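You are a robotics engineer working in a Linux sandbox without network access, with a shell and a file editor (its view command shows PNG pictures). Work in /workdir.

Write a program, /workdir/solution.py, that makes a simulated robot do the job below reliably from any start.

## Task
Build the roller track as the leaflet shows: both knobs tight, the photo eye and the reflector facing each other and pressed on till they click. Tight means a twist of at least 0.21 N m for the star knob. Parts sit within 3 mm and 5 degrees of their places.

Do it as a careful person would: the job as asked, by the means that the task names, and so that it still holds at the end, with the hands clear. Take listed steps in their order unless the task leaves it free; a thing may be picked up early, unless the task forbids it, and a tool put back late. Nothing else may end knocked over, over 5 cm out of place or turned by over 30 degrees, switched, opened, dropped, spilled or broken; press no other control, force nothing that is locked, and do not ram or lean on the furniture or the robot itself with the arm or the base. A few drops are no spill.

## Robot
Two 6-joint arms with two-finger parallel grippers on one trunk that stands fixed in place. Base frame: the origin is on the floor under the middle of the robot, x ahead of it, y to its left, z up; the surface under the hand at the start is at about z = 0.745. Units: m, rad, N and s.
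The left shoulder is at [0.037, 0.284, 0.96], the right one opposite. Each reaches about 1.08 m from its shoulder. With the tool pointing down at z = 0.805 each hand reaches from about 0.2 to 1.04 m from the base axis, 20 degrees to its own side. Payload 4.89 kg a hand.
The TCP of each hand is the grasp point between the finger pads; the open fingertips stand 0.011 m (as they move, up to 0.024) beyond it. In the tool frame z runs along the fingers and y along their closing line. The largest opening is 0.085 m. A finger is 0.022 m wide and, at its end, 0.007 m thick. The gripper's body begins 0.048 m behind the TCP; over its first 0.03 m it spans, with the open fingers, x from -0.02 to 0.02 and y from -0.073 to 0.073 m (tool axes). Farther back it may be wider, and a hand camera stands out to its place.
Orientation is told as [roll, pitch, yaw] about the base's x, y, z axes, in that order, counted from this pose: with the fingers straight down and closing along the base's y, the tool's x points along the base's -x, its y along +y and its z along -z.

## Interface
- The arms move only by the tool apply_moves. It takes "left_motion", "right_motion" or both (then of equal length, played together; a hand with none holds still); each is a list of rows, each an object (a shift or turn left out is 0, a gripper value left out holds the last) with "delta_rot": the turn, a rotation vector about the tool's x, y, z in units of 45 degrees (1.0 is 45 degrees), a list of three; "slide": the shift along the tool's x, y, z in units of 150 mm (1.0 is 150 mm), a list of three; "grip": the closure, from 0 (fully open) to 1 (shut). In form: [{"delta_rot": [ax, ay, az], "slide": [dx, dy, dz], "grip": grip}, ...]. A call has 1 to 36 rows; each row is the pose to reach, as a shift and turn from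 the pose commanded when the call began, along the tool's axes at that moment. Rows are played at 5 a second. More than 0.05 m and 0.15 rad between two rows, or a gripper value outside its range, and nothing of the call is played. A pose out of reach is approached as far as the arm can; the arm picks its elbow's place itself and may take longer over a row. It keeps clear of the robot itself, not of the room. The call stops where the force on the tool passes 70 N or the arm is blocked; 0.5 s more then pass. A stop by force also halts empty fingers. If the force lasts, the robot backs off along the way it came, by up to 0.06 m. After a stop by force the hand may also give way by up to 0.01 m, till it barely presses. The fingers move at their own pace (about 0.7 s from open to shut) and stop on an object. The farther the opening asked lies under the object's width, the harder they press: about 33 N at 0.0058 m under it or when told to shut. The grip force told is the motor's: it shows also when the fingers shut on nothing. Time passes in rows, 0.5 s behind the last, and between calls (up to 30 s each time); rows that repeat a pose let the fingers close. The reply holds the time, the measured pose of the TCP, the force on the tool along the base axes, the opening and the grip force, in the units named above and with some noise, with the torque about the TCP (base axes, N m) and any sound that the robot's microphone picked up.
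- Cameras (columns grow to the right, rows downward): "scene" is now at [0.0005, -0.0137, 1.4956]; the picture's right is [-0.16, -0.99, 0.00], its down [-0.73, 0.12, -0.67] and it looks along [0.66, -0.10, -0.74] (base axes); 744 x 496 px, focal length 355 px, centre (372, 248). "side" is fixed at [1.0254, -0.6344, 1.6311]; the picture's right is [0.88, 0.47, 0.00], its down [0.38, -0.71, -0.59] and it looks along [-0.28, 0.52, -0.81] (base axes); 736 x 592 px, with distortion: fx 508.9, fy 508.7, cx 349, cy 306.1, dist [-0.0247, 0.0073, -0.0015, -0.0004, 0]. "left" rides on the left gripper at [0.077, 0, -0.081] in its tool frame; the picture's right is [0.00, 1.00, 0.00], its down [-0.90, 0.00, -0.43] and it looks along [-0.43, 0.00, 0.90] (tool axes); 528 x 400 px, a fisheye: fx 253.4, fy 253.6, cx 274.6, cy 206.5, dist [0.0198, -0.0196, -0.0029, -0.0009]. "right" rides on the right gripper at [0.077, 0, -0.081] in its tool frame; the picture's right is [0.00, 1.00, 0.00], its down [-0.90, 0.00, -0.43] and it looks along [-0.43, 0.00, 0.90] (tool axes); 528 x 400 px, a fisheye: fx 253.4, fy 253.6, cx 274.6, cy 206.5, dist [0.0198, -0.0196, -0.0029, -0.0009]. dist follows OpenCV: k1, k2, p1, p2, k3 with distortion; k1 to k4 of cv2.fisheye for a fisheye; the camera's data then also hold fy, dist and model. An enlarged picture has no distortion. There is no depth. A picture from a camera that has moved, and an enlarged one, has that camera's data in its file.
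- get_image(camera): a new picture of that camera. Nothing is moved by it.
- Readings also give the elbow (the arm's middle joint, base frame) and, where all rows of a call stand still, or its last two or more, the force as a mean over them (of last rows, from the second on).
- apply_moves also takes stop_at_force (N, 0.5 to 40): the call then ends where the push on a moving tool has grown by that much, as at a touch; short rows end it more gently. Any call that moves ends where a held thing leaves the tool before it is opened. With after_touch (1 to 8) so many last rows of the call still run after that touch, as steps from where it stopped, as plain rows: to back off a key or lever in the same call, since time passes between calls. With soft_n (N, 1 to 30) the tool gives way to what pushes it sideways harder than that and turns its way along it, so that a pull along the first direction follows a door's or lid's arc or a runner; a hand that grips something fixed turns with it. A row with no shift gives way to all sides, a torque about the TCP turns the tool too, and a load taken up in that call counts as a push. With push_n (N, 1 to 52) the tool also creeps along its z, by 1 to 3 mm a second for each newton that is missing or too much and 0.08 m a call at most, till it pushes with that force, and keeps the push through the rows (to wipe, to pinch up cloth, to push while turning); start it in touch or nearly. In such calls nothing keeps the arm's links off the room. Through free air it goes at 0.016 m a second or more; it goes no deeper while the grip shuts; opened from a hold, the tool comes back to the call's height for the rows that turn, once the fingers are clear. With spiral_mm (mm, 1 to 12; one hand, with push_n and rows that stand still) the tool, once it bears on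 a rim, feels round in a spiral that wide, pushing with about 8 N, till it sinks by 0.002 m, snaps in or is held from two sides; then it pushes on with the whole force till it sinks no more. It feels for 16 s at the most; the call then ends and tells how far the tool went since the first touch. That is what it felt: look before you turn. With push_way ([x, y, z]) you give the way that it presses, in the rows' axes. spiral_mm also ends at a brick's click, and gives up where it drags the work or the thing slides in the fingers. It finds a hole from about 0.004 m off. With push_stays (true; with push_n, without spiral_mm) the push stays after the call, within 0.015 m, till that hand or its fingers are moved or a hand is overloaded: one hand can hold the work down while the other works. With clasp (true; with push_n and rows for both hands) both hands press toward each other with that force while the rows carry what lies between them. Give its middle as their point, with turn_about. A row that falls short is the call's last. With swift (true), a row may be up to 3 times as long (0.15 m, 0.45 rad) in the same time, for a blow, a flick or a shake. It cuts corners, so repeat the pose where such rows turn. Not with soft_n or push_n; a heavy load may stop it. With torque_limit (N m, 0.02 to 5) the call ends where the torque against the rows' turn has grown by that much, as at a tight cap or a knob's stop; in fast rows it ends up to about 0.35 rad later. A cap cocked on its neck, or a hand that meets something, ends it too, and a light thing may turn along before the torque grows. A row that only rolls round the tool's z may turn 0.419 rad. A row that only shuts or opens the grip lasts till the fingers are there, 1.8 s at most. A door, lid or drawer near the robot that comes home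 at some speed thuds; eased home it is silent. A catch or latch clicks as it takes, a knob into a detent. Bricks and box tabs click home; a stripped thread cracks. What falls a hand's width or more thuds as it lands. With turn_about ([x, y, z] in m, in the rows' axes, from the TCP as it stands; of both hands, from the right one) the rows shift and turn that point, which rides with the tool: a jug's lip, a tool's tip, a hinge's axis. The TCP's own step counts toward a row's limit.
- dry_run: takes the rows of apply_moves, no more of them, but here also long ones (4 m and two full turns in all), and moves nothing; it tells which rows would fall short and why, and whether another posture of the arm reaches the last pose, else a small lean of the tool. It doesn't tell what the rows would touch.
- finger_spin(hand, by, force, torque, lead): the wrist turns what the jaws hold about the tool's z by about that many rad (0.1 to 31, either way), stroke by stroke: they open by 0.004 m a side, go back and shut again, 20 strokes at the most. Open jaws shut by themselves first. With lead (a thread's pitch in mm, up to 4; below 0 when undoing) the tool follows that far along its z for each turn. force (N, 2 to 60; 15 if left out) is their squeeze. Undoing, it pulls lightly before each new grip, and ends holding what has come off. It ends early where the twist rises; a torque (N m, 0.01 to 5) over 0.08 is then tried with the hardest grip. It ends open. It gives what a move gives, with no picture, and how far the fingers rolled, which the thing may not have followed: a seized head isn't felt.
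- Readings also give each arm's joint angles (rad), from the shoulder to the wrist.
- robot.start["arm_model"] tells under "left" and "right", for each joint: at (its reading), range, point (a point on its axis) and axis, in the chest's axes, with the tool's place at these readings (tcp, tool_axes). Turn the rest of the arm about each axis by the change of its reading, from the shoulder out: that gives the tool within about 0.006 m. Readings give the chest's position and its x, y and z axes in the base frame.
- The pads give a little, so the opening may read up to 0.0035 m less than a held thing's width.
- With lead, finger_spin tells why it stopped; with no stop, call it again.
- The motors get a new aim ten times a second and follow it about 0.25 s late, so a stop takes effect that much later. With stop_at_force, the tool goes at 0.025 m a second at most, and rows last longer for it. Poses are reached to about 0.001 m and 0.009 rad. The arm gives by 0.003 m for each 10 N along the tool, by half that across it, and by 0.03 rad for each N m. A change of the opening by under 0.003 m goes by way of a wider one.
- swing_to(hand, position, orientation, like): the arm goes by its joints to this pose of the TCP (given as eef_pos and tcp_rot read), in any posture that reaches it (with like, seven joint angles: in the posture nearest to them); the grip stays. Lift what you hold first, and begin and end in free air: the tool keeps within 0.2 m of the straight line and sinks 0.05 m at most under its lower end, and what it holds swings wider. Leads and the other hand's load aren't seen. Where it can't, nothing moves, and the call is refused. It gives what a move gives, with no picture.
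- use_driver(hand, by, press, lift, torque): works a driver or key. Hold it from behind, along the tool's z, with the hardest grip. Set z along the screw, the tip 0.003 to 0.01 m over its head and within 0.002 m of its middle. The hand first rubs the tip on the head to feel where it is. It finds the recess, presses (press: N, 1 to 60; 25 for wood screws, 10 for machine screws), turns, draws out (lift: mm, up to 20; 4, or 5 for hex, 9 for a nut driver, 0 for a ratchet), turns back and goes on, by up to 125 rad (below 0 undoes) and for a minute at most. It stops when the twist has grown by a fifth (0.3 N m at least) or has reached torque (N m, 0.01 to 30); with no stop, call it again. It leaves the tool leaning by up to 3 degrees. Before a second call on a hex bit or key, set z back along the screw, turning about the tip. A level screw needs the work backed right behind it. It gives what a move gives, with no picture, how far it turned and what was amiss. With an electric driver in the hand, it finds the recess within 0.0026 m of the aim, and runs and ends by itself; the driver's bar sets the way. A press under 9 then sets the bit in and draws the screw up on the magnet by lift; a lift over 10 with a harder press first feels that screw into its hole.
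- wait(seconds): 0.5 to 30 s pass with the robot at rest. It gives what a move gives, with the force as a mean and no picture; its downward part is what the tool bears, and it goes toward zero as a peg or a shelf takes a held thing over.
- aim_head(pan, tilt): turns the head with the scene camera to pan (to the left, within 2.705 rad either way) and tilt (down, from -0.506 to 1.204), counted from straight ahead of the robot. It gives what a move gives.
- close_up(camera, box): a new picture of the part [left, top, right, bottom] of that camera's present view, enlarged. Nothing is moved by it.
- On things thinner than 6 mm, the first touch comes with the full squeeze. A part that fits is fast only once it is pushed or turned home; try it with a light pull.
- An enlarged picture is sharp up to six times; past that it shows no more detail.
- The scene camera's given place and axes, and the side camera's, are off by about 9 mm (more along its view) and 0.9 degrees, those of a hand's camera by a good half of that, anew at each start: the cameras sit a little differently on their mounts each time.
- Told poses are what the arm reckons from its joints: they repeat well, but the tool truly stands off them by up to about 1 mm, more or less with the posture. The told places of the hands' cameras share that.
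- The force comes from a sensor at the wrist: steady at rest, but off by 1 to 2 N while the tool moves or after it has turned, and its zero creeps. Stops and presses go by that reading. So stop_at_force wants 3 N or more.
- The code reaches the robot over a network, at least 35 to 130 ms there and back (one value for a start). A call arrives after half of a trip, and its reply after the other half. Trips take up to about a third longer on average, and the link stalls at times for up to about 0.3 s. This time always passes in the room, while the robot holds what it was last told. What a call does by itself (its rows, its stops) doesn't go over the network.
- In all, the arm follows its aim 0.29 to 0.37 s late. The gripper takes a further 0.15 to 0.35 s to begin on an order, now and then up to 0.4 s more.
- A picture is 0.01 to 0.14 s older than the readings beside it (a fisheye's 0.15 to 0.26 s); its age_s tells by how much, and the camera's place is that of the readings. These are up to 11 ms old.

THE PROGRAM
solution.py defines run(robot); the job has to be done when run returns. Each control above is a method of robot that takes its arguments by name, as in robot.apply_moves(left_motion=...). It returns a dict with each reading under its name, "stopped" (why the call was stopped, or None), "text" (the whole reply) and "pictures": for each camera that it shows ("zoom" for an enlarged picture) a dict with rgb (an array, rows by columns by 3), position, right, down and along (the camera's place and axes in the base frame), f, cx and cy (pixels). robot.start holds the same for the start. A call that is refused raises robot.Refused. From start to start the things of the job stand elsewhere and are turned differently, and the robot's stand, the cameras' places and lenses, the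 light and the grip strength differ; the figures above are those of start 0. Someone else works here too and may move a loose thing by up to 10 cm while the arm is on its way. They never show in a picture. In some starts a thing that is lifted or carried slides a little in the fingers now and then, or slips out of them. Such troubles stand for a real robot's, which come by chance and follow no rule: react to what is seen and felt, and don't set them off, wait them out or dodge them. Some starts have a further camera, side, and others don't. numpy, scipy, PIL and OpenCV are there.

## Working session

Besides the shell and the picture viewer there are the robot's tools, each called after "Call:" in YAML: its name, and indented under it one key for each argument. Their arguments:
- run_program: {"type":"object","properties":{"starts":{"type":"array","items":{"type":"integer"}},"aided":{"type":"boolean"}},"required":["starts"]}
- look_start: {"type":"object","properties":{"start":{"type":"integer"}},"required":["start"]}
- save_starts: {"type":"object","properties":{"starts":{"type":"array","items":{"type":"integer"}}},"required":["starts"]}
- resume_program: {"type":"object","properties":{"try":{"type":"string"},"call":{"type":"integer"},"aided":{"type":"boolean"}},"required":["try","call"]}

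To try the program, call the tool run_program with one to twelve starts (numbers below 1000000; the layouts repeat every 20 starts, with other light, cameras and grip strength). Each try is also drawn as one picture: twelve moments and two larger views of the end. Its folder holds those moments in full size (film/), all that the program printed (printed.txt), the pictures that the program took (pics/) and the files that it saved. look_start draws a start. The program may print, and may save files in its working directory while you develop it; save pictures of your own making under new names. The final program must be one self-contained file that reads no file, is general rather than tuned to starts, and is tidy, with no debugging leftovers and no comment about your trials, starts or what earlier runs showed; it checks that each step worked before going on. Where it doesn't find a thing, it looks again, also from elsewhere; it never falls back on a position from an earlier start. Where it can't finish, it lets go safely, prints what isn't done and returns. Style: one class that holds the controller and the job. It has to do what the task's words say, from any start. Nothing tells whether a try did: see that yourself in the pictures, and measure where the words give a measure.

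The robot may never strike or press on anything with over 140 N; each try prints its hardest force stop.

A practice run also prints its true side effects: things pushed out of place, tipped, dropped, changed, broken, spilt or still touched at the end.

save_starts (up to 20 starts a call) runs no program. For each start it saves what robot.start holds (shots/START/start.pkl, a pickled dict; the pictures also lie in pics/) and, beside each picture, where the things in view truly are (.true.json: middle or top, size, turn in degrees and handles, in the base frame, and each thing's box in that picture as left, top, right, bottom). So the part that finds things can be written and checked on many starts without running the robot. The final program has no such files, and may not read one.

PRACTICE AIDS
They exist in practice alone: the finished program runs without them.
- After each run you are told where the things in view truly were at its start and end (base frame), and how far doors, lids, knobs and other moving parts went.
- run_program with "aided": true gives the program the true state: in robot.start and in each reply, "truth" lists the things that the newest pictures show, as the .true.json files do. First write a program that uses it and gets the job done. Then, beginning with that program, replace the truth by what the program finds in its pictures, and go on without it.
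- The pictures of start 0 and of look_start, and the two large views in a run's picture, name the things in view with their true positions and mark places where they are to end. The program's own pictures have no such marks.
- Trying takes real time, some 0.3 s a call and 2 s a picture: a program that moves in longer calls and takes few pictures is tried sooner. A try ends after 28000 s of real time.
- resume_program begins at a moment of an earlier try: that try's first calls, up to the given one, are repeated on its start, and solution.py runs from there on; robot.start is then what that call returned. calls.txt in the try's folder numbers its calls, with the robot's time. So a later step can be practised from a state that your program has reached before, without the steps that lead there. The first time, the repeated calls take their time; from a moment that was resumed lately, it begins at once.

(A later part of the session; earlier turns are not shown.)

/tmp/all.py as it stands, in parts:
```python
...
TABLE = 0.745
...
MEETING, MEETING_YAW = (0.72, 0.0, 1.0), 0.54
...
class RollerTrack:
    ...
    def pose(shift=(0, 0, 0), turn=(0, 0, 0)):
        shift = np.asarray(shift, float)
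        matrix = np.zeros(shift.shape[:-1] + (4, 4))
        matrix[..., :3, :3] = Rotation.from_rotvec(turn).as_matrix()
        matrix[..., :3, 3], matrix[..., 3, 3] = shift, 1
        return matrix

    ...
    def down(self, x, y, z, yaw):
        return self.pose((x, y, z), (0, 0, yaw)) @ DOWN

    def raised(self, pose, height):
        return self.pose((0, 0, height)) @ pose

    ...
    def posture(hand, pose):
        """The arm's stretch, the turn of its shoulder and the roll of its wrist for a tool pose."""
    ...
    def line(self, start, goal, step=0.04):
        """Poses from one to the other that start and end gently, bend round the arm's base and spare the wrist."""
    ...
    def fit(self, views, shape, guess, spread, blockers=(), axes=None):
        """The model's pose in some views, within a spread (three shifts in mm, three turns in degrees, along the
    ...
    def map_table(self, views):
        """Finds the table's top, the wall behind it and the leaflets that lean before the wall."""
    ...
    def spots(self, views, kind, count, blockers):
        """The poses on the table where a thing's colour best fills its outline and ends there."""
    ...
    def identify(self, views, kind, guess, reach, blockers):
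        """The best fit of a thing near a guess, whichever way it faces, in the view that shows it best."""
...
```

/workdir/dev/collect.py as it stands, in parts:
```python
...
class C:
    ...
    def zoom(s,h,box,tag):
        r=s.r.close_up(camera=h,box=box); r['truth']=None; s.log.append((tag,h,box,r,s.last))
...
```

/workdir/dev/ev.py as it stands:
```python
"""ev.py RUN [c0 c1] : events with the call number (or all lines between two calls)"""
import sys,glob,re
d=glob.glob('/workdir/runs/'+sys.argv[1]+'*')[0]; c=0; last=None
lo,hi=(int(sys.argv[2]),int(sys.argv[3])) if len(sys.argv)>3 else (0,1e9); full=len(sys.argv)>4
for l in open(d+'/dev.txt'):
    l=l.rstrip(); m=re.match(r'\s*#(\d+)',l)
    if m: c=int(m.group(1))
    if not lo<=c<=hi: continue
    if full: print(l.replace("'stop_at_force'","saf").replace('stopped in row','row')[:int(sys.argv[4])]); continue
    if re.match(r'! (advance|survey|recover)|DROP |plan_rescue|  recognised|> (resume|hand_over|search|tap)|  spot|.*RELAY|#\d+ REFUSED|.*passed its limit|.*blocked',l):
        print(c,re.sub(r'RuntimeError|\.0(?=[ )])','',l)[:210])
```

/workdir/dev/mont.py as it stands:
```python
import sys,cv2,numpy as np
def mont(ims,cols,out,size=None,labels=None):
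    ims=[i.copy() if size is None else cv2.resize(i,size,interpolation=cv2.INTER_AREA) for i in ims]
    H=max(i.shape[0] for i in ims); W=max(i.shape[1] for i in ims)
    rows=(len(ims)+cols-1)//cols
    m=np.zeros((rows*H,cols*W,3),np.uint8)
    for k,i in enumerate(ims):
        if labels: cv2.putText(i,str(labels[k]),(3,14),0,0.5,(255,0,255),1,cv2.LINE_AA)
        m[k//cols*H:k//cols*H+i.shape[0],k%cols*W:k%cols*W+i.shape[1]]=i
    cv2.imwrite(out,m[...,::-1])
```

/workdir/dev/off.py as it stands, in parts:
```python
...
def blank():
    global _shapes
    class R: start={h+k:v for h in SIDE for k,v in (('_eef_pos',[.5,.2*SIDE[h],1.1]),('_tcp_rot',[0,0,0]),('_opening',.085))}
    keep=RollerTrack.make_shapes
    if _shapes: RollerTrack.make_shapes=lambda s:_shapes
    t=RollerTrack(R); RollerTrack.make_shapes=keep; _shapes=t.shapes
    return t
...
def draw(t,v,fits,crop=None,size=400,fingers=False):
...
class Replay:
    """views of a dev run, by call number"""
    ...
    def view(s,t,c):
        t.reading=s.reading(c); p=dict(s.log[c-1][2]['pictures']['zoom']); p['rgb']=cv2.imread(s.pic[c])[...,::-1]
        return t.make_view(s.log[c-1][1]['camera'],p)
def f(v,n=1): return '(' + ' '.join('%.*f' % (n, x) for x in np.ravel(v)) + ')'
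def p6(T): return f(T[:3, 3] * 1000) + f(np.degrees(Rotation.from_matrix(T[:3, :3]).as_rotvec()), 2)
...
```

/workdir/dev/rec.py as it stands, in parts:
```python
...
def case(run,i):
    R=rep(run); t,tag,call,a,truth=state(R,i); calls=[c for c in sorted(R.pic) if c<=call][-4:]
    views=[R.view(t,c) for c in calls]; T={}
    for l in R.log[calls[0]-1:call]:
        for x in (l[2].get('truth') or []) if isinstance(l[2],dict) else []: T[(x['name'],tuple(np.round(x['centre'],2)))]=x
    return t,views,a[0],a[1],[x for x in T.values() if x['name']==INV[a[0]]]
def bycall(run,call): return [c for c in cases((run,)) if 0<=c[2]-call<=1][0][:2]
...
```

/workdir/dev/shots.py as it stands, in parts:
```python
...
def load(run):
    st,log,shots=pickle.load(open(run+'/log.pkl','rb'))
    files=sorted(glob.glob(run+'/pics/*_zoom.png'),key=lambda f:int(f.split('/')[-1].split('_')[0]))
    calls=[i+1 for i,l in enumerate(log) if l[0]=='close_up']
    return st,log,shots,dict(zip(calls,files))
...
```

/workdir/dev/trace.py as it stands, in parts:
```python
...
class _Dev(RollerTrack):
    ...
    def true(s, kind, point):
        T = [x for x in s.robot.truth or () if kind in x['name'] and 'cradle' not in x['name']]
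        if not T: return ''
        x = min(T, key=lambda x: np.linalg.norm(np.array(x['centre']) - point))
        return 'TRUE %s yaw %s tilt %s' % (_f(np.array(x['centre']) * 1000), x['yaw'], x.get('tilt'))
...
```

```bash
cd /workdir && cat dev/shots.py | head -30; python3 - <<'E'
import cv2,glob,numpy as np
fs=sorted(glob.glob('/workdir/runs/020_start90/pics/*zoom.png'))[:8]
ims=[cv2.resize(cv2.imread(f),(350,300)) for f in fs]
cv2.imwrite('/tmp/m.png',np.vstack([np.hstack(ims[:4]),np.hstack(ims[4:])]))
E
```

```text
"""shots.py run_dir first_call last_call [names] -> /tmp/m.png of fit overlays"""
import sys,pickle,glob,cv2,numpy as np
sys.path.insert(0,'/workdir/dev'); from mont import mont
def load(run):
    st,log,shots=pickle.load(open(run+'/log.pkl','rb'))
    files=sorted(glob.glob(run+'/pics/*_zoom.png'),key=lambda f:int(f.split('/')[-1].split('_')[0]))
    calls=[i+1 for i,l in enumerate(log) if l[0]=='close_up']
    return st,log,shots,dict(zip(calls,files))
if __name__=='__main__':
    run=glob.glob('/workdir/runs/'+sys.argv[1]+'*')[0]; st,log,shots,pic=load(run)
    want=[c for c in pic if any((int(a.split('-')[0])<=c<=int(a.split('-')[-1])) for a in sys.argv[2].split(','))]
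    size=int(sys.argv[3]) if len(sys.argv)>3 else 528; ims=[]
    for c in want:
        im=cv2.resize(cv2.imread(pic[c])[...,::-1].copy(),(size,size),interpolation=cv2.INTER_CUBIC if size>528 else cv2.INTER_AREA); k=size/528
        for j,s in enumerate([s for s in shots if s[0]==c][:16]):
            if len(sys.argv)>4: break
            for u in (s[2]+.5)*k-.5: cv2.circle(im,(int(u[0]*16),int(u[1]*16)),10,[(255,0,0),(255,255,0),(255,0,255)][j%3],-1,cv2.LINE_AA,4)
        ims.append(im)
    mont(ims,min(len(ims),1600//size),'/tmp/m.png',labels=want)
```

View /tmp/m.png

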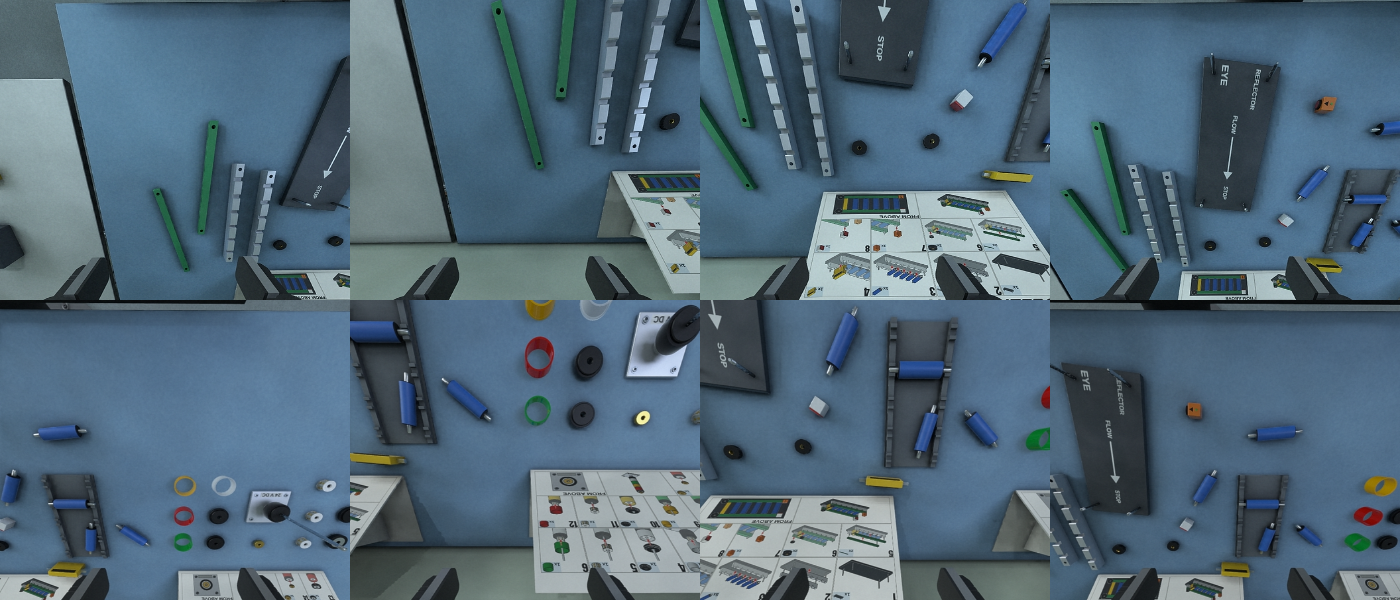

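```bash
cd /workdir && ls -l --time-style=full-iso runs/020_start89/dev.txt | cut -c30-; awk '$1>"09:42:50" && $1<"09:45:30"' /tmp/mem.log; cat > /tmp/v2.py <<'E'
exec(open('/workdir/dev/off.py').read())
R=Replay('020_start90'); t=blank(); calls=sorted(R.pic)[:8]; ims=[]; V=[]
for c in calls:
    v=R.view(t,c); V.append(v); print(c,v.hand,t.table_tint[v.hand])
for v in (V[3],V[7]):
    ims.append(np.hstack([cv2.resize(v.tone,(280,280))]+[cv2.resize(np.dstack([v.colours[c].astype(np.float32)*255]*3),(280,280)) for c in ('table','grey','dark','light')]))
cv2.imwrite('/tmp/m.png',np.vstack(ims)[...,::-1])
t.map_table(V); print(t.table.sum(), [p6(p) for p in t.spots(V,'bed',3,[])])
for g in t.spots(V,'bed',3,[]):
    r=t.identify(V,'bed',g,14,[]); print(r and (p6(r.pose),r.edge,r.colour))
for v,pts in ((V[3],((255,200),(400,100),(150,420),(300,505))),(V[7],((90,300),(300,100),(200,515)))):
    for x,y in pts:
        q=np.log(v.tone[y-3:y+4,x-3:x+4].reshape(-1,3).mean(0)+6); print(v.hand,(x,y),np.exp(q)-6,q[[0,2]]-q[1])
E
OMP_NUM_THREADS=1 python3 /tmp/v2.py
```

```text
5 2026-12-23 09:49:51.162312451 +0000 runs/020_start89/dev.txt
09:42:51 3607 | 467 463 410 395 376 366 358 321 228 218 214 24 15 
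09:43:06 3625 | 467 464 410 395 376 366 358 340 228 218 214 23 15 
09:43:21 3693 | 467 464 463 410 376 366 358 340 228 218 214 24 15 
09:43:36 3795 | 467 464 463 455 410 376 366 358 228 218 214 24 15 
09:43:51 3832 | 467 464 463 455 445 372 366 358 228 218 214 23 15 
09:44:06 3835 | 467 464 463 445 438 393 366 358 228 218 214 24 15 
09:44:21 3844 | 467 464 463 445 438 393 366 358 228 218 214 24 15 
09:44:36 3854 | 511 467 449 445 438 393 366 358 228 218 213 24 15 
09:44:51 3746 | 434 431 416 406 395 360 334 326 195 185 180 24 13 
09:45:06 3808 | 436 432 417 406 395 371 360 327 195 185 180 24 13 
09:45:21 3859 | 441 436 432 417 396 391 360 327 195 185 180 24 13 
3 right [-0.21  0.1 ]
5 right [-0.2  0.1]
7 right [-0.19  0.1 ]
9 right [-0.19  0.1 ]
12 left [-0.21  0.12]
14 left [-0.23  0.14]
16 left [-0.25  0.16]
18 left [-0.26  0.17]
308342 ['(616.0 214.0 745.0)(0.00 0.00 0.00)']
('(616.0 215.8 745.0)(0.02 0.00 0.03)', np.float64(0.2869362136914319), np.float64(0.4602020263671875))
right (255, 200) [41.31 52.53 59.1 ] [-0.21  0.11]
right (400, 100) [ 82.77 118.29 147.04] [-0.34  0.21]
right (150, 420) [ 79.31 103.22 116.  ] [-0.25  0.11]
right (300, 505) [147.63 165.24 168.16] [-0.11  0.02]
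left (90, 300) [42.63 49.23 53.43] [-0.13  0.07]
left (300, 100) [ 74.29 101.38 125.73] [-0.29  0.2 ]
left (200, 515) [165.02 173.53 173.09] [-0.05 -0.  ][ WARN:0@0.864] global loadsave.cpp:1063 imwrite_ Unsupported depth image for selected encoder is fallbacked to CV_8U.
```

View /tmp/m.png

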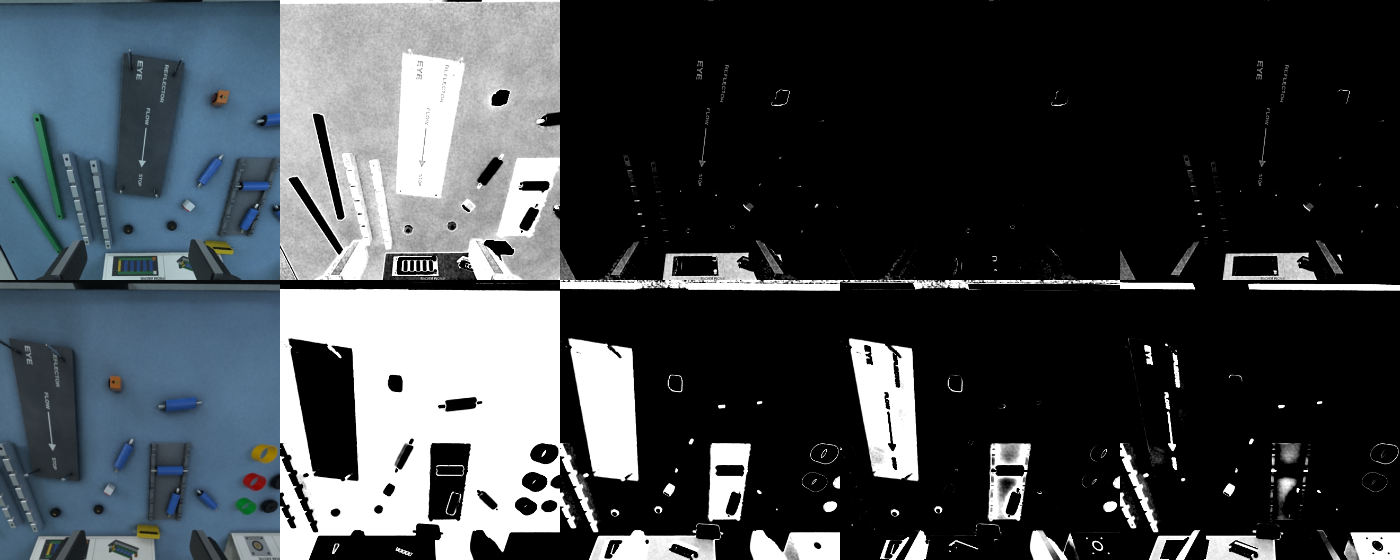

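```bash
cd /workdir && cat > /tmp/v3.py <<'E'
import glob,cv2,numpy as np,pickle,os
from scipy import ndimage
np.set_printoptions(suppress=True,precision=2,linewidth=200)
def modes(rgb):
    logs=np.log(cv2.GaussianBlur(rgb.astype(np.float32),(0,0),.9)+6); tint=(logs[...,(0,2)]-logs[...,1:2])[::3,::3].reshape(-1,2); lev=logs.mean(-1)[::3,::3].ravel()
    H,e,_=np.histogram2d(*tint[lev>3.5].T,bins=70,range=[(-.7,.7)]*2); H=ndimage.gaussian_filter(H,1.2); c=e[:-1]+.01
    pk=np.argwhere((H==ndimage.maximum_filter(H,5))&(H>.1*H.max())); pk=sorted(pk,key=lambda p:-H[tuple(p)])[:3]
    out=[]
    for i,j in pk:
        n=np.hypot(*(tint-(c[i],c[j])).T)<.05; out.append('(%.2f %.2f) %2.0f%% L%.2f'%(c[i],c[j],100*n.mean(),np.median(lev[n])))
    return ' | '.join(out)
for d in sorted(glob.glob('/workdir/runs/0[12]*')):
    if not os.path.basename(d)[:3] in ('013','016','017','019','020'): continue
    fs=sorted(glob.glob(d+'/pics/*_zoom.png'),key=lambda f:int(f.split('/')[-1].split('_')[0]))
    print(d[-2:],modes(cv2.imread(fs[0])[...,::-1]).ljust(72),modes(cv2.imread(fs[4])[...,::-1])[:48])
E
python3 /tmp/v3.py
```

```text
21 (-0.23 0.13) 38% L4.74 | (-0.09 0.01) 32% L4.52                          (-0.19 0.11) 63% L4.90 | (-0.05 -0.01) 27% L4.79
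22 (-0.19 0.09) 50% L4.83 | (0.01 -0.09) 35% L4.97                          (-0.27 0.13) 79% L5.05
24 (-0.17 0.05) 45% L4.98 | (-0.05 -0.07) 28% L4.58 | (0.01 -0.09) 26% L4.82 (-0.21 0.07) 61% L4.71 | (-0.07 -0.07) 27% L4.81
25 (-0.25 0.15) 36% L5.03 | (-0.13 -0.01) 31% L4.51 | (-0.07 -0.01) 25% L5.12 (-0.23 0.13) 49% L5.21 | (-0.11 0.01) 27% L4.97
27 (-0.29 0.15) 47% L5.06 | (-0.09 -0.01) 22% L5.22                         (-0.27 0.15) 71% L5.18 | (-0.17 0.03) 15% L4.90
28 (-0.21 0.11) 64% L4.70 | (-0.03 -0.07) 20% L4.90                         (-0.23 0.15) 79% L5.03 | (-0.09 0.03) 10% L4.35
30 (-0.25 0.17) 59% L4.94 | (-0.05 0.01) 21% L5.12                          (-0.25 0.15) 77% L4.84
31 (-0.19 0.09) 66% L4.71 | (0.01 -0.07) 15% L5.05                          (-0.25 0.13) 74% L4.81
32 (-0.23 0.11) 44% L4.84 | (-0.05 -0.05) 40% L4.92                         (-0.21 0.13) 72% L5.18 | (-0.07 0.01) 12% L4.68
34 (-0.17 0.15) 43% L4.71 | (0.03 -0.03) 34% L4.91                          (-0.23 0.17) 77% L5.05 | (-0.07 0.07) 11% L4.15
47 (-0.23 0.11) 46% L4.79 | (-0.05 -0.03) 22% L4.97 | (-0.13 0.01) 23% L4.31 (-0.19 0.11) 71% L5.12 | (-0.07 0.01) 18% L4.80
48 (-0.17 0.05) 58% L4.95 | (0.03 -0.11) 18% L5.21                          (-0.21 0.07) 80% L5.09
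52 (-0.19 0.09) 46% L5.02 | (-0.01 -0.07) 43% L5.12                         (-0.17 0.09) 78% L4.98 | (-0.03 -0.03) 10% L4.55
55 (-0.17 0.05) 60% L4.82 | (0.01 -0.11) 22% L4.96                          (-0.19 0.07) 82% L4.98
56 (-0.13 0.03) 52% L5.08 | (0.05 -0.13) 22% L5.26 | (-0.03 -0.09) 17% L4.44 (-0.15 0.05) 69% L5.00 | (0.01 -0.09) 19% L5.03
58 (-0.27 0.13) 46% L4.65 | (-0.15 0.01) 29% L4.41                          (-0.23 0.13) 61% L5.01 | (-0.11 0.01) 28% L4.82
60 (-0.09 0.01) 37% L4.86 | (-0.19 0.11) 38% L5.14                          (-0.13 0.09) 54% L5.22 | (-0.03 -0.01) 37% L4.99
61 (-0.01 -0.11) 48% L4.94 | (-0.17 0.05) 37% L4.72                         (-0.17 0.05) 62% L4.96 | (-0.05 -0.09) 25% L4.84
62 (-0.23 0.13) 50% L4.81 | (-0.03 -0.03) 26% L5.04 | (-0.11 0.03) 16% L4.67 (-0.19 0.13) 81% L4.92
63 (-0.27 0.09) 50% L4.91 | (-0.01 -0.01) 17% L5.56 | (-0.13 -0.05) 12% L4.62 (-0.21 0.07) 72% L4.84 | (-0.05 -0.05) 11% L4.37
64 (-0.29 0.17) 44% L4.98 | (-0.17 0.05) 30% L4.67                          (-0.27 0.15) 62% L5.09 | (-0.15 0.05) 31% L4.83
65 (-0.21 0.15) 38% L4.96 | (-0.09 0.03) 31% L4.66                          (-0.21 0.17) 59% L5.12 | (-0.09 0.05) 30% L4.92
66 (-0.17 0.07) 52% L4.80 | (0.03 -0.09) 28% L4.87                          (-0.17 0.07) 78% L5.09 | (-0.03 -0.03) 12% L4.44
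67 (-0.17 0.07) 42% L5.28 | (-0.03 -0.07) 39% L5.01                         (-0.23 0.09) 72% L4.93 | (-0.05 -0.05) 16% L4.93
68 (-0.21 0.09) 63% L5.03 | (-0.01 -0.07) 19% L5.17                         (-0.23 0.11) 68% L5.32 | (-0.11 0.01)  7% L4.56
69 (-0.13 0.07) 52% L5.32 | (-0.01 -0.05) 30% L4.99                         (-0.15 0.03) 68% L4.98 | (0.01 -0.11) 23% L4.96
70 (-0.19 0.05) 58% L4.92 | (-0.01 -0.11) 19% L5.23                         (-0.27 0.11) 64% L4.89
71 (-0.17 0.09) 68% L4.81 | (0.01 -0.07) 20% L4.98                          (-0.23 0.09) 81% L4.98
73 (-0.07 0.01) 39% L4.67 | (-0.19 0.13) 32% L4.92                          (-0.19 0.11) 52% L5.28 | (-0.07 -0.01) 39% L5.08
74 (-0.25 0.13) 47% L4.85 | (-0.07 -0.03) 30% L5.02                         (-0.23 0.17) 78% L5.13 | (-0.11 0.09) 10% L4.18
76 (-0.25 0.09) 51% L4.95 | (-0.05 -0.07) 18% L5.16 | (-0.13 -0.01) 22% L4.59 (-0.27 0.11) 70% L4.91 | (-0.13 -0.03) 16% L4.88
79 (-0.27 0.11) 48% L4.92 | (-0.07 -0.05) 24% L5.16                         (-0.23 0.11) 69% L4.97 | (-0.07 -0.01) 12% L4.58
80 (-0.27 0.15) 37% L4.97 | (-0.13 0.03) 40% L4.72                          (-0.25 0.09) 55% L4.94 | (-0.13 -0.01) 35% L4.76
81 (-0.21 0.13) 37% L5.13 | (-0.09 0.01) 31% L4.71                          (-0.15 0.07) 60% L5.19 | (-0.03 -0.07) 31% L4.87
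82 (-0.23 0.11) 52% L4.98 | (-0.03 -0.03) 28% L5.19                         (-0.25 0.15) 80% L5.12
83 (-0.27 0.17) 56% L4.81 | (-0.07 0.01) 23% L4.98                          (-0.27 0.17) 49% L5.25 | (-0.13 0.07)  9% L4.68
84 (-0.15 0.07) 43% L5.24 | (-0.03 -0.07) 39% L4.77                         (-0.15 0.11) 53% L5.22 | (-0.03 -0.03) 27% L4.97
85 (-0.21 0.11) 38% L4.96 | (-0.09 -0.03) 30% L4.64                         (-0.19 0.11) 60% L5.26 | (-0.07 -0.01) 31% L5.04
86 (-0.25 0.13) 52% L5.08 | (-0.07 -0.03) 28% L5.27                         (-0.25 0.13) 56% L5.28 | (-0.11 0.03) 11% L4.68
87 (-0.19 0.07) 50% L5.04 | (-0.01 -0.07) 21% L5.23 | (-0.09 -0.03) 20% L4.56 (-0.23 0.09) 71% L5.23 | (-0.11 -0.01) 18% L4.92
88 (-0.21 0.11) 64% L4.90 | (-0.01 -0.05) 19% L5.10                         (-0.21 0.13) 81% L5.25
89 (-0.19 0.11) 47% L4.67 | (-0.01 -0.05) 23% L4.80                         (-0.21 0.11) 58% L4.93 | (-0.01 -0.07) 14% L5.09
90 (-0.35 0.19) 60% L4.70 | (-0.13 0.03) 20% L5.00                          (-0.29 0.21) 79% L4.77
91 (-0.21 0.11) 67% L4.94 | (-0.01 -0.05) 17% L5.08                         (-0.23 0.11) 79% L5.15
```

```bash
cd /workdir && cat > /tmp/h1.py <<'E'
exec(open('/workdir/dev/off.py').read())
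t=blank(); t.hand='right'; side=-1
start=t.pose((.7645,.0084,.8414),np.radians((-110.80,-139.46,3.40)))
goal=t.down(*MEETING,-side*(np.pi/2+MEETING_YAW))@t.pose(turn=(-side*np.pi/2,0,0))
up=t.raised(start,goal[2,3]-start[2,3]); way=t.line(start,up); n=len(way); way+=t.line(up,goal); print(n,len(way))
for k,p in enumerate(way):
    if k%3==0 or k==35:
        s,tu,ro=t.posture('right',p); ac=np.array([-np.sin(tu),np.cos(tu),0]); print(k,f(p[:3,3]*1000,0),'z',f(p[:3,2],2),'st%.2f turn%.2f roll%.2f sing%.2f'%(s,tu,ro,p[:3,2]@ac))
E
python3 /tmp/h1.py; python3 dev/ev.py 020_start87 | cut -c1-190 | head -50; python3 dev/ev.py 020_start86 | cut -c1-190
```

```text
7 64
0 (764 8 849) z (-0.05 -0.01 -1.00) st0.74 turn0.38 roll-1.72 sing0.01
3 (764 8 938) z (-0.05 -0.01 -1.00) st0.76 turn0.38 roll-1.72 sing0.01
6 (764 8 1000) z (-0.05 -0.01 -1.00) st0.78 turn0.38 roll-1.72 sing0.01
9 (764 8 1000) z (-0.06 -0.01 -1.00) st0.78 turn0.38 roll-1.70 sing0.01
12 (763 8 1000) z (-0.09 -0.03 -1.00) st0.79 turn0.38 roll-1.63 sing0.00
15 (762 8 1000) z (-0.12 -0.07 -0.99) st0.80 turn0.39 roll-1.53 sing-0.01
18 (760 8 1000) z (-0.17 -0.13 -0.98) st0.82 turn0.40 roll-1.39 sing-0.05
21 (757 7 1000) z (-0.19 -0.22 -0.96) st0.83 turn0.42 roll-1.23 sing-0.12
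24 (754 7 1000) z (-0.18 -0.34 -0.92) st0.85 turn0.45 roll-1.06 sing-0.22
27 (751 6 1000) z (-0.12 -0.47 -0.88) st0.85 turn0.49 roll-0.88 sing-0.36
30 (748 5 1000) z (0.01 -0.58 -0.81) st0.83 turn0.54 roll-0.69 sing-0.50
33 (744 5 1000) z (0.19 -0.65 -0.73) st0.80 turn0.58 roll-0.46 sing-0.65
35 (742 4 1000) z (0.33 -0.66 -0.67) st0.76 turn0.61 roll-0.26 sing-0.73
36 (740 4 1000) z (0.41 -0.65 -0.64) st0.74 turn0.62 roll-0.15 sing-0.77
39 (737 3 1000) z (0.62 -0.56 -0.54) st0.68 turn0.64 roll0.30 sing-0.82
42 (733 3 1000) z (0.80 -0.41 -0.44) st0.63 turn0.64 roll0.81 sing-0.80
45 (730 2 1000) z (0.92 -0.21 -0.34) st0.59 turn0.61 roll1.18 sing-0.70
48 (727 1 1000) z (0.97 -0.01 -0.24) st0.56 turn0.55 roll1.40 sing-0.51
51 (725 1 1000) z (0.97 0.18 -0.16) st0.54 turn0.48 roll1.51 sing-0.30
54 (723 1 1000) z (0.94 0.33 -0.09) st0.53 turn0.42 roll1.55 sing-0.09
57 (721 0 1000) z (0.90 0.43 -0.04) st0.53 turn0.37 roll1.57 sing0.08
60 (720 0 1000) z (0.87 0.49 -0.01) st0.53 turn0.34 roll1.57 sing0.18
63 (720 0 1000) z (0.86 0.51 -0.00) st0.53 turn0.33 roll1.57 sing0.21
101 ! advance ('it slipped out of the fingers')
134   recognised roller cpu 8 ('(548.2 135.3 758.4)(0.21 7.89 168.31)', 'up', '(-0.01 0.09 1.00)', 'e0.60 c0.84 m0.97 n876') TRUE (549 134 757) yaw -101 tilt 12
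140 ! advance ('the fingers met something')
168   recognised roller cpu 8 ('(585.6 236.7 760.9)(12.85 1.58 15.44)', 'up', '(0.00 0.22 0.97)', 'e0.58 c0.92 m0.96 n942') TRUE (586 236 761) yaw 106 tilt 4
175 ! advance ('the fingers met something')
207   recognised roller cpu 7 ('(585.5 236.7 761.1)(24.45 3.59 15.30)', 'up', '(-0.00 0.42 0.91)', 'e0.58 c0.92 m0.97 n944') TRUE (586 236 761) yaw 106 tilt 4
212 ! advance ('the fingers met something')
246   recognised roller cpu 8 ('(585.5 236.8 761)(-9.32 -1.22 15.58)', 'up', '(-0.00 -0.16 0.99)', 'e0.57 c0.94 m0.95 n944') TRUE (586 236 761) yaw 106 tilt 4
256 ! advance ('it slipped out of the fingers')
288   recognised roller cpu 7 ('(739.2 257.2 762.9)(2.39 1.80 89.24)', 'up', '(0.01 0.05 1.00)', 'e0.63 c0.93 m0.99 n894') TRUE (739 257 763) yaw 0 tilt 30
326 ! advance ('the fingers met something')
359   recognised roller cpu 8 ('(585.8 236.9 761.3)(-12.67 -1.68 15.46)', 'up', '(-0.00 -0.22 0.98)', 'e0.56 c0.91 m0.92 n944') TRUE (586 236 761) yaw 106 tilt 4
379 ! advance ('the fingers met something')
413   recognised roller cpu 7 ('(585.8 236.9 761.1)(12.01 1.70 15.46)', 'up', '(-0.00 0.21 0.98)', 'e0.57 c0.91 m0.97 n943') TRUE (586 236 761) yaw 106 tilt 4
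423 ! advance ('it slipped out of the fingers')
454   recognised roller cpu 7 ('(598.1 236.3 760.5)(-4.38 -0.33 5.17)', 'up', '(0.00 -0.08 1.00)', 'e0.53 c0.94 m0.90 n939') TRUE (598 236 761) yaw 95 tilt 36
463 ! advance ('the fingers met something')
492   recognised roller cpu 8 ('(598.2 236 761.2)(-28.35 -0.82 5.36)', 'up', '(-0.01 -0.47 0.88)', 'e0.55 c0.93 m0.92 n935') TRUE (598 236 761) yaw 95 tilt 36
38 > search  eye 1 t=117
49   recognised eye cpu 32 ('(388.5 208.7 745)(-1.85 -0.69 -62.15)', 'up', '(0.03 -0.02 1.00)', 'e0.69 c0.72 m0.95 n1076') TRUE (390 207 760) yaw -153 tilt 0
228 ! advance ('the knob does not get fast')
251 > search  knob 1 t=770
259   recognised knob cpu 2 None TRUE (587 197 779) yaw -77 tilt 63
268   recognised knob cpu 14 ('(592.5 193.4 774.8)(-24.78 -57.69 -1.19)', 'up', '(0.82 -0.34 0.46)', 'e0.53 c0.78 m0.86 n1016') TRUE (587 197 779) yaw -77 tilt 63
268 plan_rescue knob left (587.5 204.1 800.5)(-19.89 -174.77 30.91) w30 o35 c-0.06 up [0. 0. 1.]  onward
275   spot (390 0 745)(-0.00 -0.00 -135.00) cpu 2
289   recognised knob cpu 8 ('(389.2 -0.4 745.5)(-0.42 1.49 40.66)', 'up', '(-0.03 0.00 1.00)', 'e0.63 c0.77 m0.92 n1044') TRUE (390 -1 753) yaw 174 tilt 0
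```

```bash
cd /workdir && python3 dev/ev.py 020_start87 134 142 150 | grep -v "^<  "; python3 dev/ev.py 020_start87 168 176 150 | grep -v "^<  ";  python3 dev/ev.py 020_start87 246 254 150 | grep -v "^<  "; echo; python3 dev/ev.py 020_start86 208 229 200; python3 dev/shots.py 020_start87 137,171,249,165 400
```

```text
  #134 r   (652.2 123.4 328.9) F(-1.0 2.1 0.0) T(-0.38 -0.15 0.00) o85.1 g0
  recognised roller cpu 8 ('(548.2 135.3 758.4)(0.21 7.89 168.31)', 'up', '(-0.01 0.09 1.00)', 'e0.60 c0.84 m0.97 n876') TRUE (549.0 134.0 757.0) yaw 
< bed (457.0 -23.5 745.0)(0.01 -0.02 -159.36) ['(1.9 -2.6 -0.8)(0.29 0.03 -0.00)', '(-1.0 6.0 -0.3)(-0.34 0.14 0.24)'] clutter 9
> advance roller t=394
> approach roller t=394
plan roller right (585.8 237.3 760.3)(0.59 -3.52 14.69) (0.0 0.0 15.8)(0.00 180.00 0.00) o38 c0.18
  #136 r   (585.8 237.3 283.8) F(0.0 0.3 0.3) T(-0.04 0.00 0.01) o38.1 g0
  #137 r   (585.7 237.8 111.2) F(0.3 0.5 0.3) T(-0.07 0.03 0.02) o38.1 g0
    fit roller d(-1.7 0.5 0.6)(-0.00 4.71 0.85) e0.66 c0.95 m1.26 n230
> take   t=415
  #139 r   (583.9 237.7 66.6) F(0.2 0.9 0.2) T(-0.13 0.03 0.03) o38.1 g0
  #140 r  {saf: 8} (584.0 238.1 42.3) F(-0.4 -0.7 1.6) T(0.00 0.00 -0.01) o38.1 g0 row 9 (right hand): FORCE
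! take RuntimeError('the fingers met something')
! advance RuntimeError('the fingers met something')
> recover t=419
  #141 r   (584.0 238.1 42.4) F(-0.3 0.3 0.0) T(-0.03 -0.05 0.00) o46.1 g0
  #142 r   (583.7 237.9 112.0) F(-0.4 -0.2 -0.6) T(0.03 -0.06 -0.02) o46.1 g0
> survey t=423
  #168 l   (652.6 158.3 327.4) F(1.3 -0.8 2.4) T(0.10 0.13 -0.08) o85.1 g0
  recognised roller cpu 8 ('(585.6 236.7 760.9)(12.85 1.58 15.44)', 'up', '(0.00 0.22 0.97)', 'e0.58 c0.92 m0.96 n942') TRUE (586.0 236.0 761.0) yaw 1
< bed (456.5 -23.9 745.0)(-0.01 -0.04 -159.41) ['(1.9 -2.6 -0.8)(0.29 0.03 -0.00)', '(-1.0 6.0 -0.3)(-0.34 0.14 0.24)'] clutter 13
> advance roller t=523
> approach roller t=523
plan roller left (585.6 236.7 760.9)(0.00 0.00 15.49) (0.0 0.0 15.8)(180.00 -0.00 0.00) o38 c0.18
  #170 l   (612.3 208.3 324.2) F(-0.2 0.7 -1.1) T(-0.08 -0.02 0.03) o38.1 g0
  #171 l   (585.0 237.3 111.7) F(-1.3 0.9 -1.8) T(-0.11 -0.14 0.06) o38.1 g0
  #172 l   (585.0 237.3 111.9) F(-1.4 0.9 -2.2) T(-0.10 -0.17 0.06) o38.1 g0
    fit roller d(-0.1 0.1 0.3)(-0.00 -1.16 -0.07) e0.62 c0.96 m1.16 n230
> take   t=551
  #174 l   (584.7 237.1 67.5) F(-1.4 0.8 -1.9) T(-0.10 -0.14 0.08) o38.1 g0
  #175 l  {saf: 8} (585.3 236.9 42.6) F(0.3 0.5 0.9) T(-0.04 -0.02 0.00) o38.1 g0 row 9 (left hand): FORCE
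! take RuntimeError('the fingers met something')
! advance RuntimeError('the fingers met something')
> recover t=555
  #176 l   (585.2 236.8 42.7) F(0.5 0.4 0.1) T(-0.05 0.06 -0.01) o45.6 g0
  #246 l   (651.2 156.9 327.4) F(0.8 -0.8 1.9) T(0.09 0.10 -0.07) o85.1 g0
  recognised roller cpu 8 ('(585.5 236.8 761.0)(-9.32 -1.22 15.58)', 'up', '(-0.00 -0.16 0.99)', 'e0.57 c0.94 m0.95 n944') TRUE (586.0 236.0 761.0) ya
< bed (456.8 -23.3 745.0)(0.02 -0.02 -159.34) ['(1.9 -2.6 -0.8)(0.29 0.03 -0.00)', '(-1.0 6.0 -0.3)(-0.34 0.14 0.24)'] clutter 9
> advance roller t=807
> approach roller t=807
plan roller left (740.0 257.5 760.2)(0.62 -0.63 90.85) (0.0 0.0 15.8)(180.00 -0.00 0.00) o38 c0.18
  #248 l   (730.5 244.5 321.6) F(-1.4 1.0 -2.0) T(-0.15 -0.14 0.05) o38.4 g0
  #249 l   (740.2 258.7 111.4) F(-1.6 0.8 -1.9) T(-0.09 -0.17 0.05) o38.4 g0
    fit roller d(0.1 0.7 4.1)(-0.00 -0.57 -1.02) e0.67 c1.00 m1.20 n215
plan roller left (739.3 257.5 764.3)(1.07 -1.07 89.83) (0.0 0.0 15.8)(180.00 -0.00 0.00) o38 c0.18
  #251 l   (739.2 257.4 115.2) F(-1.5 1.0 -2.3) T(-0.13 -0.17 0.05) o38.4 g0
    fit roller d(-0.1 0.2 -0.1)(-0.00 -0.15 0.02) e0.67 c1.00 m1.22 n216
> take   t=834
  #253 l   (738.7 257.3 69.8) F(-1.9 0.6 -2.3) T(-0.07 -0.23 0.06) o38.4 g0
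  #254 l  {saf: 8} (738.5 257.2 34.9) F(0.1 -0.4 0.1) T(0.05 0.01 -0.01) o38.4 g0

  #208 r   (496.8 110.4 82.1) F(-0.7 0.6 -0.5) T(-0.08 -0.09 0.00) o23.9 g0
  #209 r   (496.7 110.1 152.1) F(0.1 0.3 0.2) T(-0.04 0.01 -0.02) o23.9 g0
> check rail -0.07881613168780888 t=646
    fit track d(0.0 -0.2 0.2)(-0.01 0.03 0.18) e0.75 c0.93 m1.24 n1274
    fit rail d(0.6 -0.1 0.0)(-0.01 0.42 0.03) e0.88 c1.00 m1.56 n174
> audit  t=646
> advance knob t=646
> approach knob t=646
plan knob right (726.0 -29.8 745.0)(-0.01 0.00 -0.00) (0.0 0.0 27.7)(0.00 180.00 0.00) o46 c0.10
  #211 r   (726.9 -29.1 107.5) F(2.8 8.1 -1.7) T(-1.15 0.42 0.10) o46.0 g0
    fit knob d(-0.1 0.3 -0.0)(0.00 0.02 -0.00) e0.71 c0.74 m1.19 n256
> take   t=654
  #213 r   (726.6 -28.3 62.2) F(2.9 7.2 -2.0) T(-1.02 0.43 0.10) o46.0 g0
  #214 r  {saf: 8} (726.3 -29.2 27.7) F(0.0 0.7 0.7) T(-0.10 0.01 0.01) o46.0 g0
  #215 r   (726.3 -29.2 27.7) F(0.1 0.1 0.8) T(-0.01 0.02 0.01) o31.5 g29
  #216 r  {saf: 10} (726.1 -29.2 57.6) F(-0.4 0.1 -0.4) T(-0.01 -0.05 -0.02) o31.5 g29
> insert  t=664
  #217 r   (600.8 181.1 142.5) F(3.1 6.6 -0.9) T(-0.93 0.46 0.06) o31.5 g29
    fit knob d(0.1 0.5 0.2)(0.75 -0.22 -0.03) e0.68 c0.81 m1.21 n256
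    fit knob d(0.2 0.3 0.0)(0.00 -0.00 -0.00) e0.67 c0.80 m1.16 n256
    fit track d(0.4 0.5 0.2)(0.02 -0.06 0.09) e0.69 c0.80 m1.04 n914
  #219 r   (600.9 180.7 112.8) F(2.5 6.8 -0.9) T(-0.96 0.38 0.08) o31.5 g28
  #220 r  {saf: 6} (600.8 180.7 106.7) F(-0.1 -0.4 0.8) T(0.07 -0.03 0.00) o31.5 g28
> lower  t=675
  #221 r  {saf: 5} (602.0 181.0 103.8) F(2.7 1.6 -3.7) T(-0.13 -0.11 0.00) o31.5 g28 row 4 (right hand): FORCE
< LEFT knob 5.7
> tighten 5.745359258808036 t=676
  #222 r finger_spin {'by': 25, 'force': 15, 'torque': 0.3, 'lead': 1.0} (599.2 180.4 103.6) F(-0.1 -0.9 -0.8) T(0.10 0.00 -0.02) o0.0 g22 fingers rolled: 3.316 | strokes: 2 | stopped: the grip shut o
  #223 r finger_spin {'by': 25, 'force': 15, 'torque': 0.3, 'lead': 1.0} (599.2 180.4 103.6) F(-0.2 -0.9 -0.6) T(0.10 -0.04 -0.01) o0.0 g22 fingers rolled: 0.0 | strokes: 0 | stopped: the jaws are shu
  #224 r finger_spin {'by': 25, 'force': 15, 'torque': 0.3, 'lead': 1.0} (599.2 180.4 103.6) F(-0.5 -1.0 -1.4) T(0.12 -0.07 -0.01) o0.0 g22 fingers rolled: 0.0 | strokes: 0 | stopped: the jaws are shu
  #225 r finger_spin {'by': 25, 'force': 15, 'torque': 0.3, 'lead': 1.0} (599.2 180.4 103.6) F(-0.7 -0.8 -1.4) T(0.10 -0.09 -0.02) o0.0 g22 fingers rolled: 0.0 | strokes: 0 | stopped: the jaws are shu
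  #226 r finger_spin {'by': 25, 'force': 15, 'torque': 0.3, 'lead': 1.0} (599.2 180.4 103.6) F(-0.5 -0.8 -1.3) T(0.10 -0.06 -0.03) o0.0 g22 fingers rolled: 0.0 | strokes: 0 | stopped: the jaws are shu
  #227 r   (599.2 180.4 103.6) F(-0.4 -0.7 -1.3) T(0.09 -0.06 -0.01) o8.0 g0
  #228 r   (599.3 180.4 173.5) F(-0.8 -0.1 -1.1) T(0.00 -0.11 -0.03) o8.0 g0
! advance RuntimeError('the knob does not get fast')
> recover t=712
  #229 r   (599.3 180.4 173.5) F(-0.9 -0.3 -1.3) T(0.03 -0.13 -0.03) o16.0 g0
```

View /tmp/m.png

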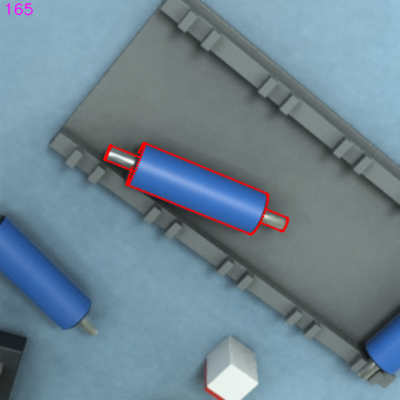

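```bash
cd /workdir && grep -H "^<    cradle" runs/020_start*/dev.txt | awk -F: '{print substr($1,15,2), $2}' | awk '!s[$1]++ || $1==87' | cut -c1-70; cat > /tmp/v4.py <<'E'
exec(open('/workdir/dev/rec.py').read())
t,views,kind,point,T=case(*bycall('020_start87',168))
cr=[x for x in t.loose if x.kind=='cradle']; print([p6(c.pose) for c in cr])
pose=t.pose((.635,.257,TABLE),(0,0,np.pi/2)) if not cr else cr[0].pose
r=t.fit(views,t.shapes['cradle'],pose,(8,8,.1,.1,.1,3),(),pose); print(p6(r.pose),r.edge,r.colour,r.merit)
cv2.imwrite('/tmp/m.png',np.hstack([draw(t,v,[r],None,528) for v in views[:2]])[...,::-1])
E
OMP_NUM_THREADS=1 python3 /tmp/v4.py
```

```text
80 <    cradle (735.3 177.9 745.0)(0.01 -0.01 92.34) 
81 <    cradle (685.0 254.6 745.0)(0.01 -0.01 90.05) 
82 <    cradle (585.6 303.3 745.0)(0.04 -0.02 89.87) 
83 <    cradle (533.9 294.2 745.0)(-0.01 0.02 87.14) 
84 <    cradle (689.3 198.0 745.0)(-0.00 0.00 89.73) 
85 <    cradle (686.2 308.4 745.0)(-0.01 -0.02 89.97) 
86 <    cradle (585.5 312.3 745.0)(-0.02 0.00 90.08) 
87 <    cradle (635.4 253.6 745.0)(0.02 0.00 89.85) 
87 <    cradle (431.3 -40.2 745.0)(0.01 -0.00 110.68) 
87 <    cradle (431.2 -35.2 745.0)(0.03 0.00 110.76) 
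87 <    cradle (428.3 -28.3 745.0)(0.03 0.01 110.49) 
87 <    cradle (435.2 -38.5 745.0)(0.01 -0.01 110.70) 
87 <    cradle (431.6 -35.4 745.0)(0.03 -0.02 110.62) 
87 <    cradle (428.2 -28.6 745.0)(0.03 -0.02 110.57) 
87 <    cradle (635.5 254.2 745.0)(0.00 0.01 89.68) 
87 <    cradle (434.6 -43.7 745.0)(0.01 -0.00 110.59) 
87 <    cradle (635.4 253.4 745.0)(0.01 -0.00 89.90) 
88 <    cradle (585.4 205.3 745.0)(0.00 0.03 90.07) 
89 <    cradle (634.6 205.2 745.0)(0.01 0.02 89.72) 
91 <    cradle (599.7 205.5 745.0)(-0.01 -0.02 84.53) 
['(431.2 -35.2 745.0)(0.03 0.00 110.76)']Traceback (most recent call last):
  File "/tmp/v4.py", line 5, in <module>
    r=t.fit(views,t.shapes['cradle'],pose,(8,8,.1,.1,.1,3),(),pose); print(p6(r.pose),r.edge,r.colour,r.merit)
                                                                              ^^^^^^
AttributeError: 'NoneType' object has no attribute 'pose'
```

View /tmp/m.png

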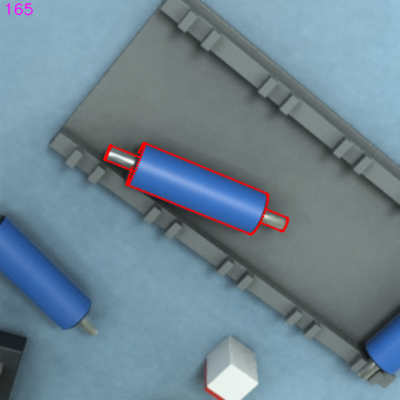

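```bash
cd /workdir && cat > /tmp/v4.py <<'E'
exec(open('/workdir/dev/rec.py').read())
t,views,kind,point,T=case(*bycall('020_start87',168))
pose=t.pose((.6353,.257,TABLE),(0,0,np.pi/2))
r=t.fit(views,t.shapes['cradle'],pose,(1,1,.1,.1,.1,.5),(),pose); print(p6(r.pose),r.edge,r.colour,r.merit)
cv2.imwrite('/tmp/m.png',np.hstack([draw(t,v,[r],None,760) for v in views[:2]])[...,::-1])
E
OMP_NUM_THREADS=1 python3 /tmp/v4.py; python3 - <<'E'
import json,glob
for f in glob.glob('/workdir/shots/0/**/*scene*.true.json',recursive=True):
    J=json.load(open(f)); J=J if isinstance(J,list) else J.get('things',J)
    for x in J:
        if 'cradle' in x['name']: print(x)
E
```

```text
(635.6 256.0 745.0)(-0.00 -0.00 90.08) 0.28614814346791345 0.7632925851004464 0.5097706349687602
{'name': 'roller cradle', 'centre': [0.735, 0.184, 0.755], 'size': [0.112, 0.25, 0.02], 'yaw': -88.0, 'tilt': 0, 'foot_top_z': [0.745, 0.765], 'box': [238, 208, 281, 279]}
```

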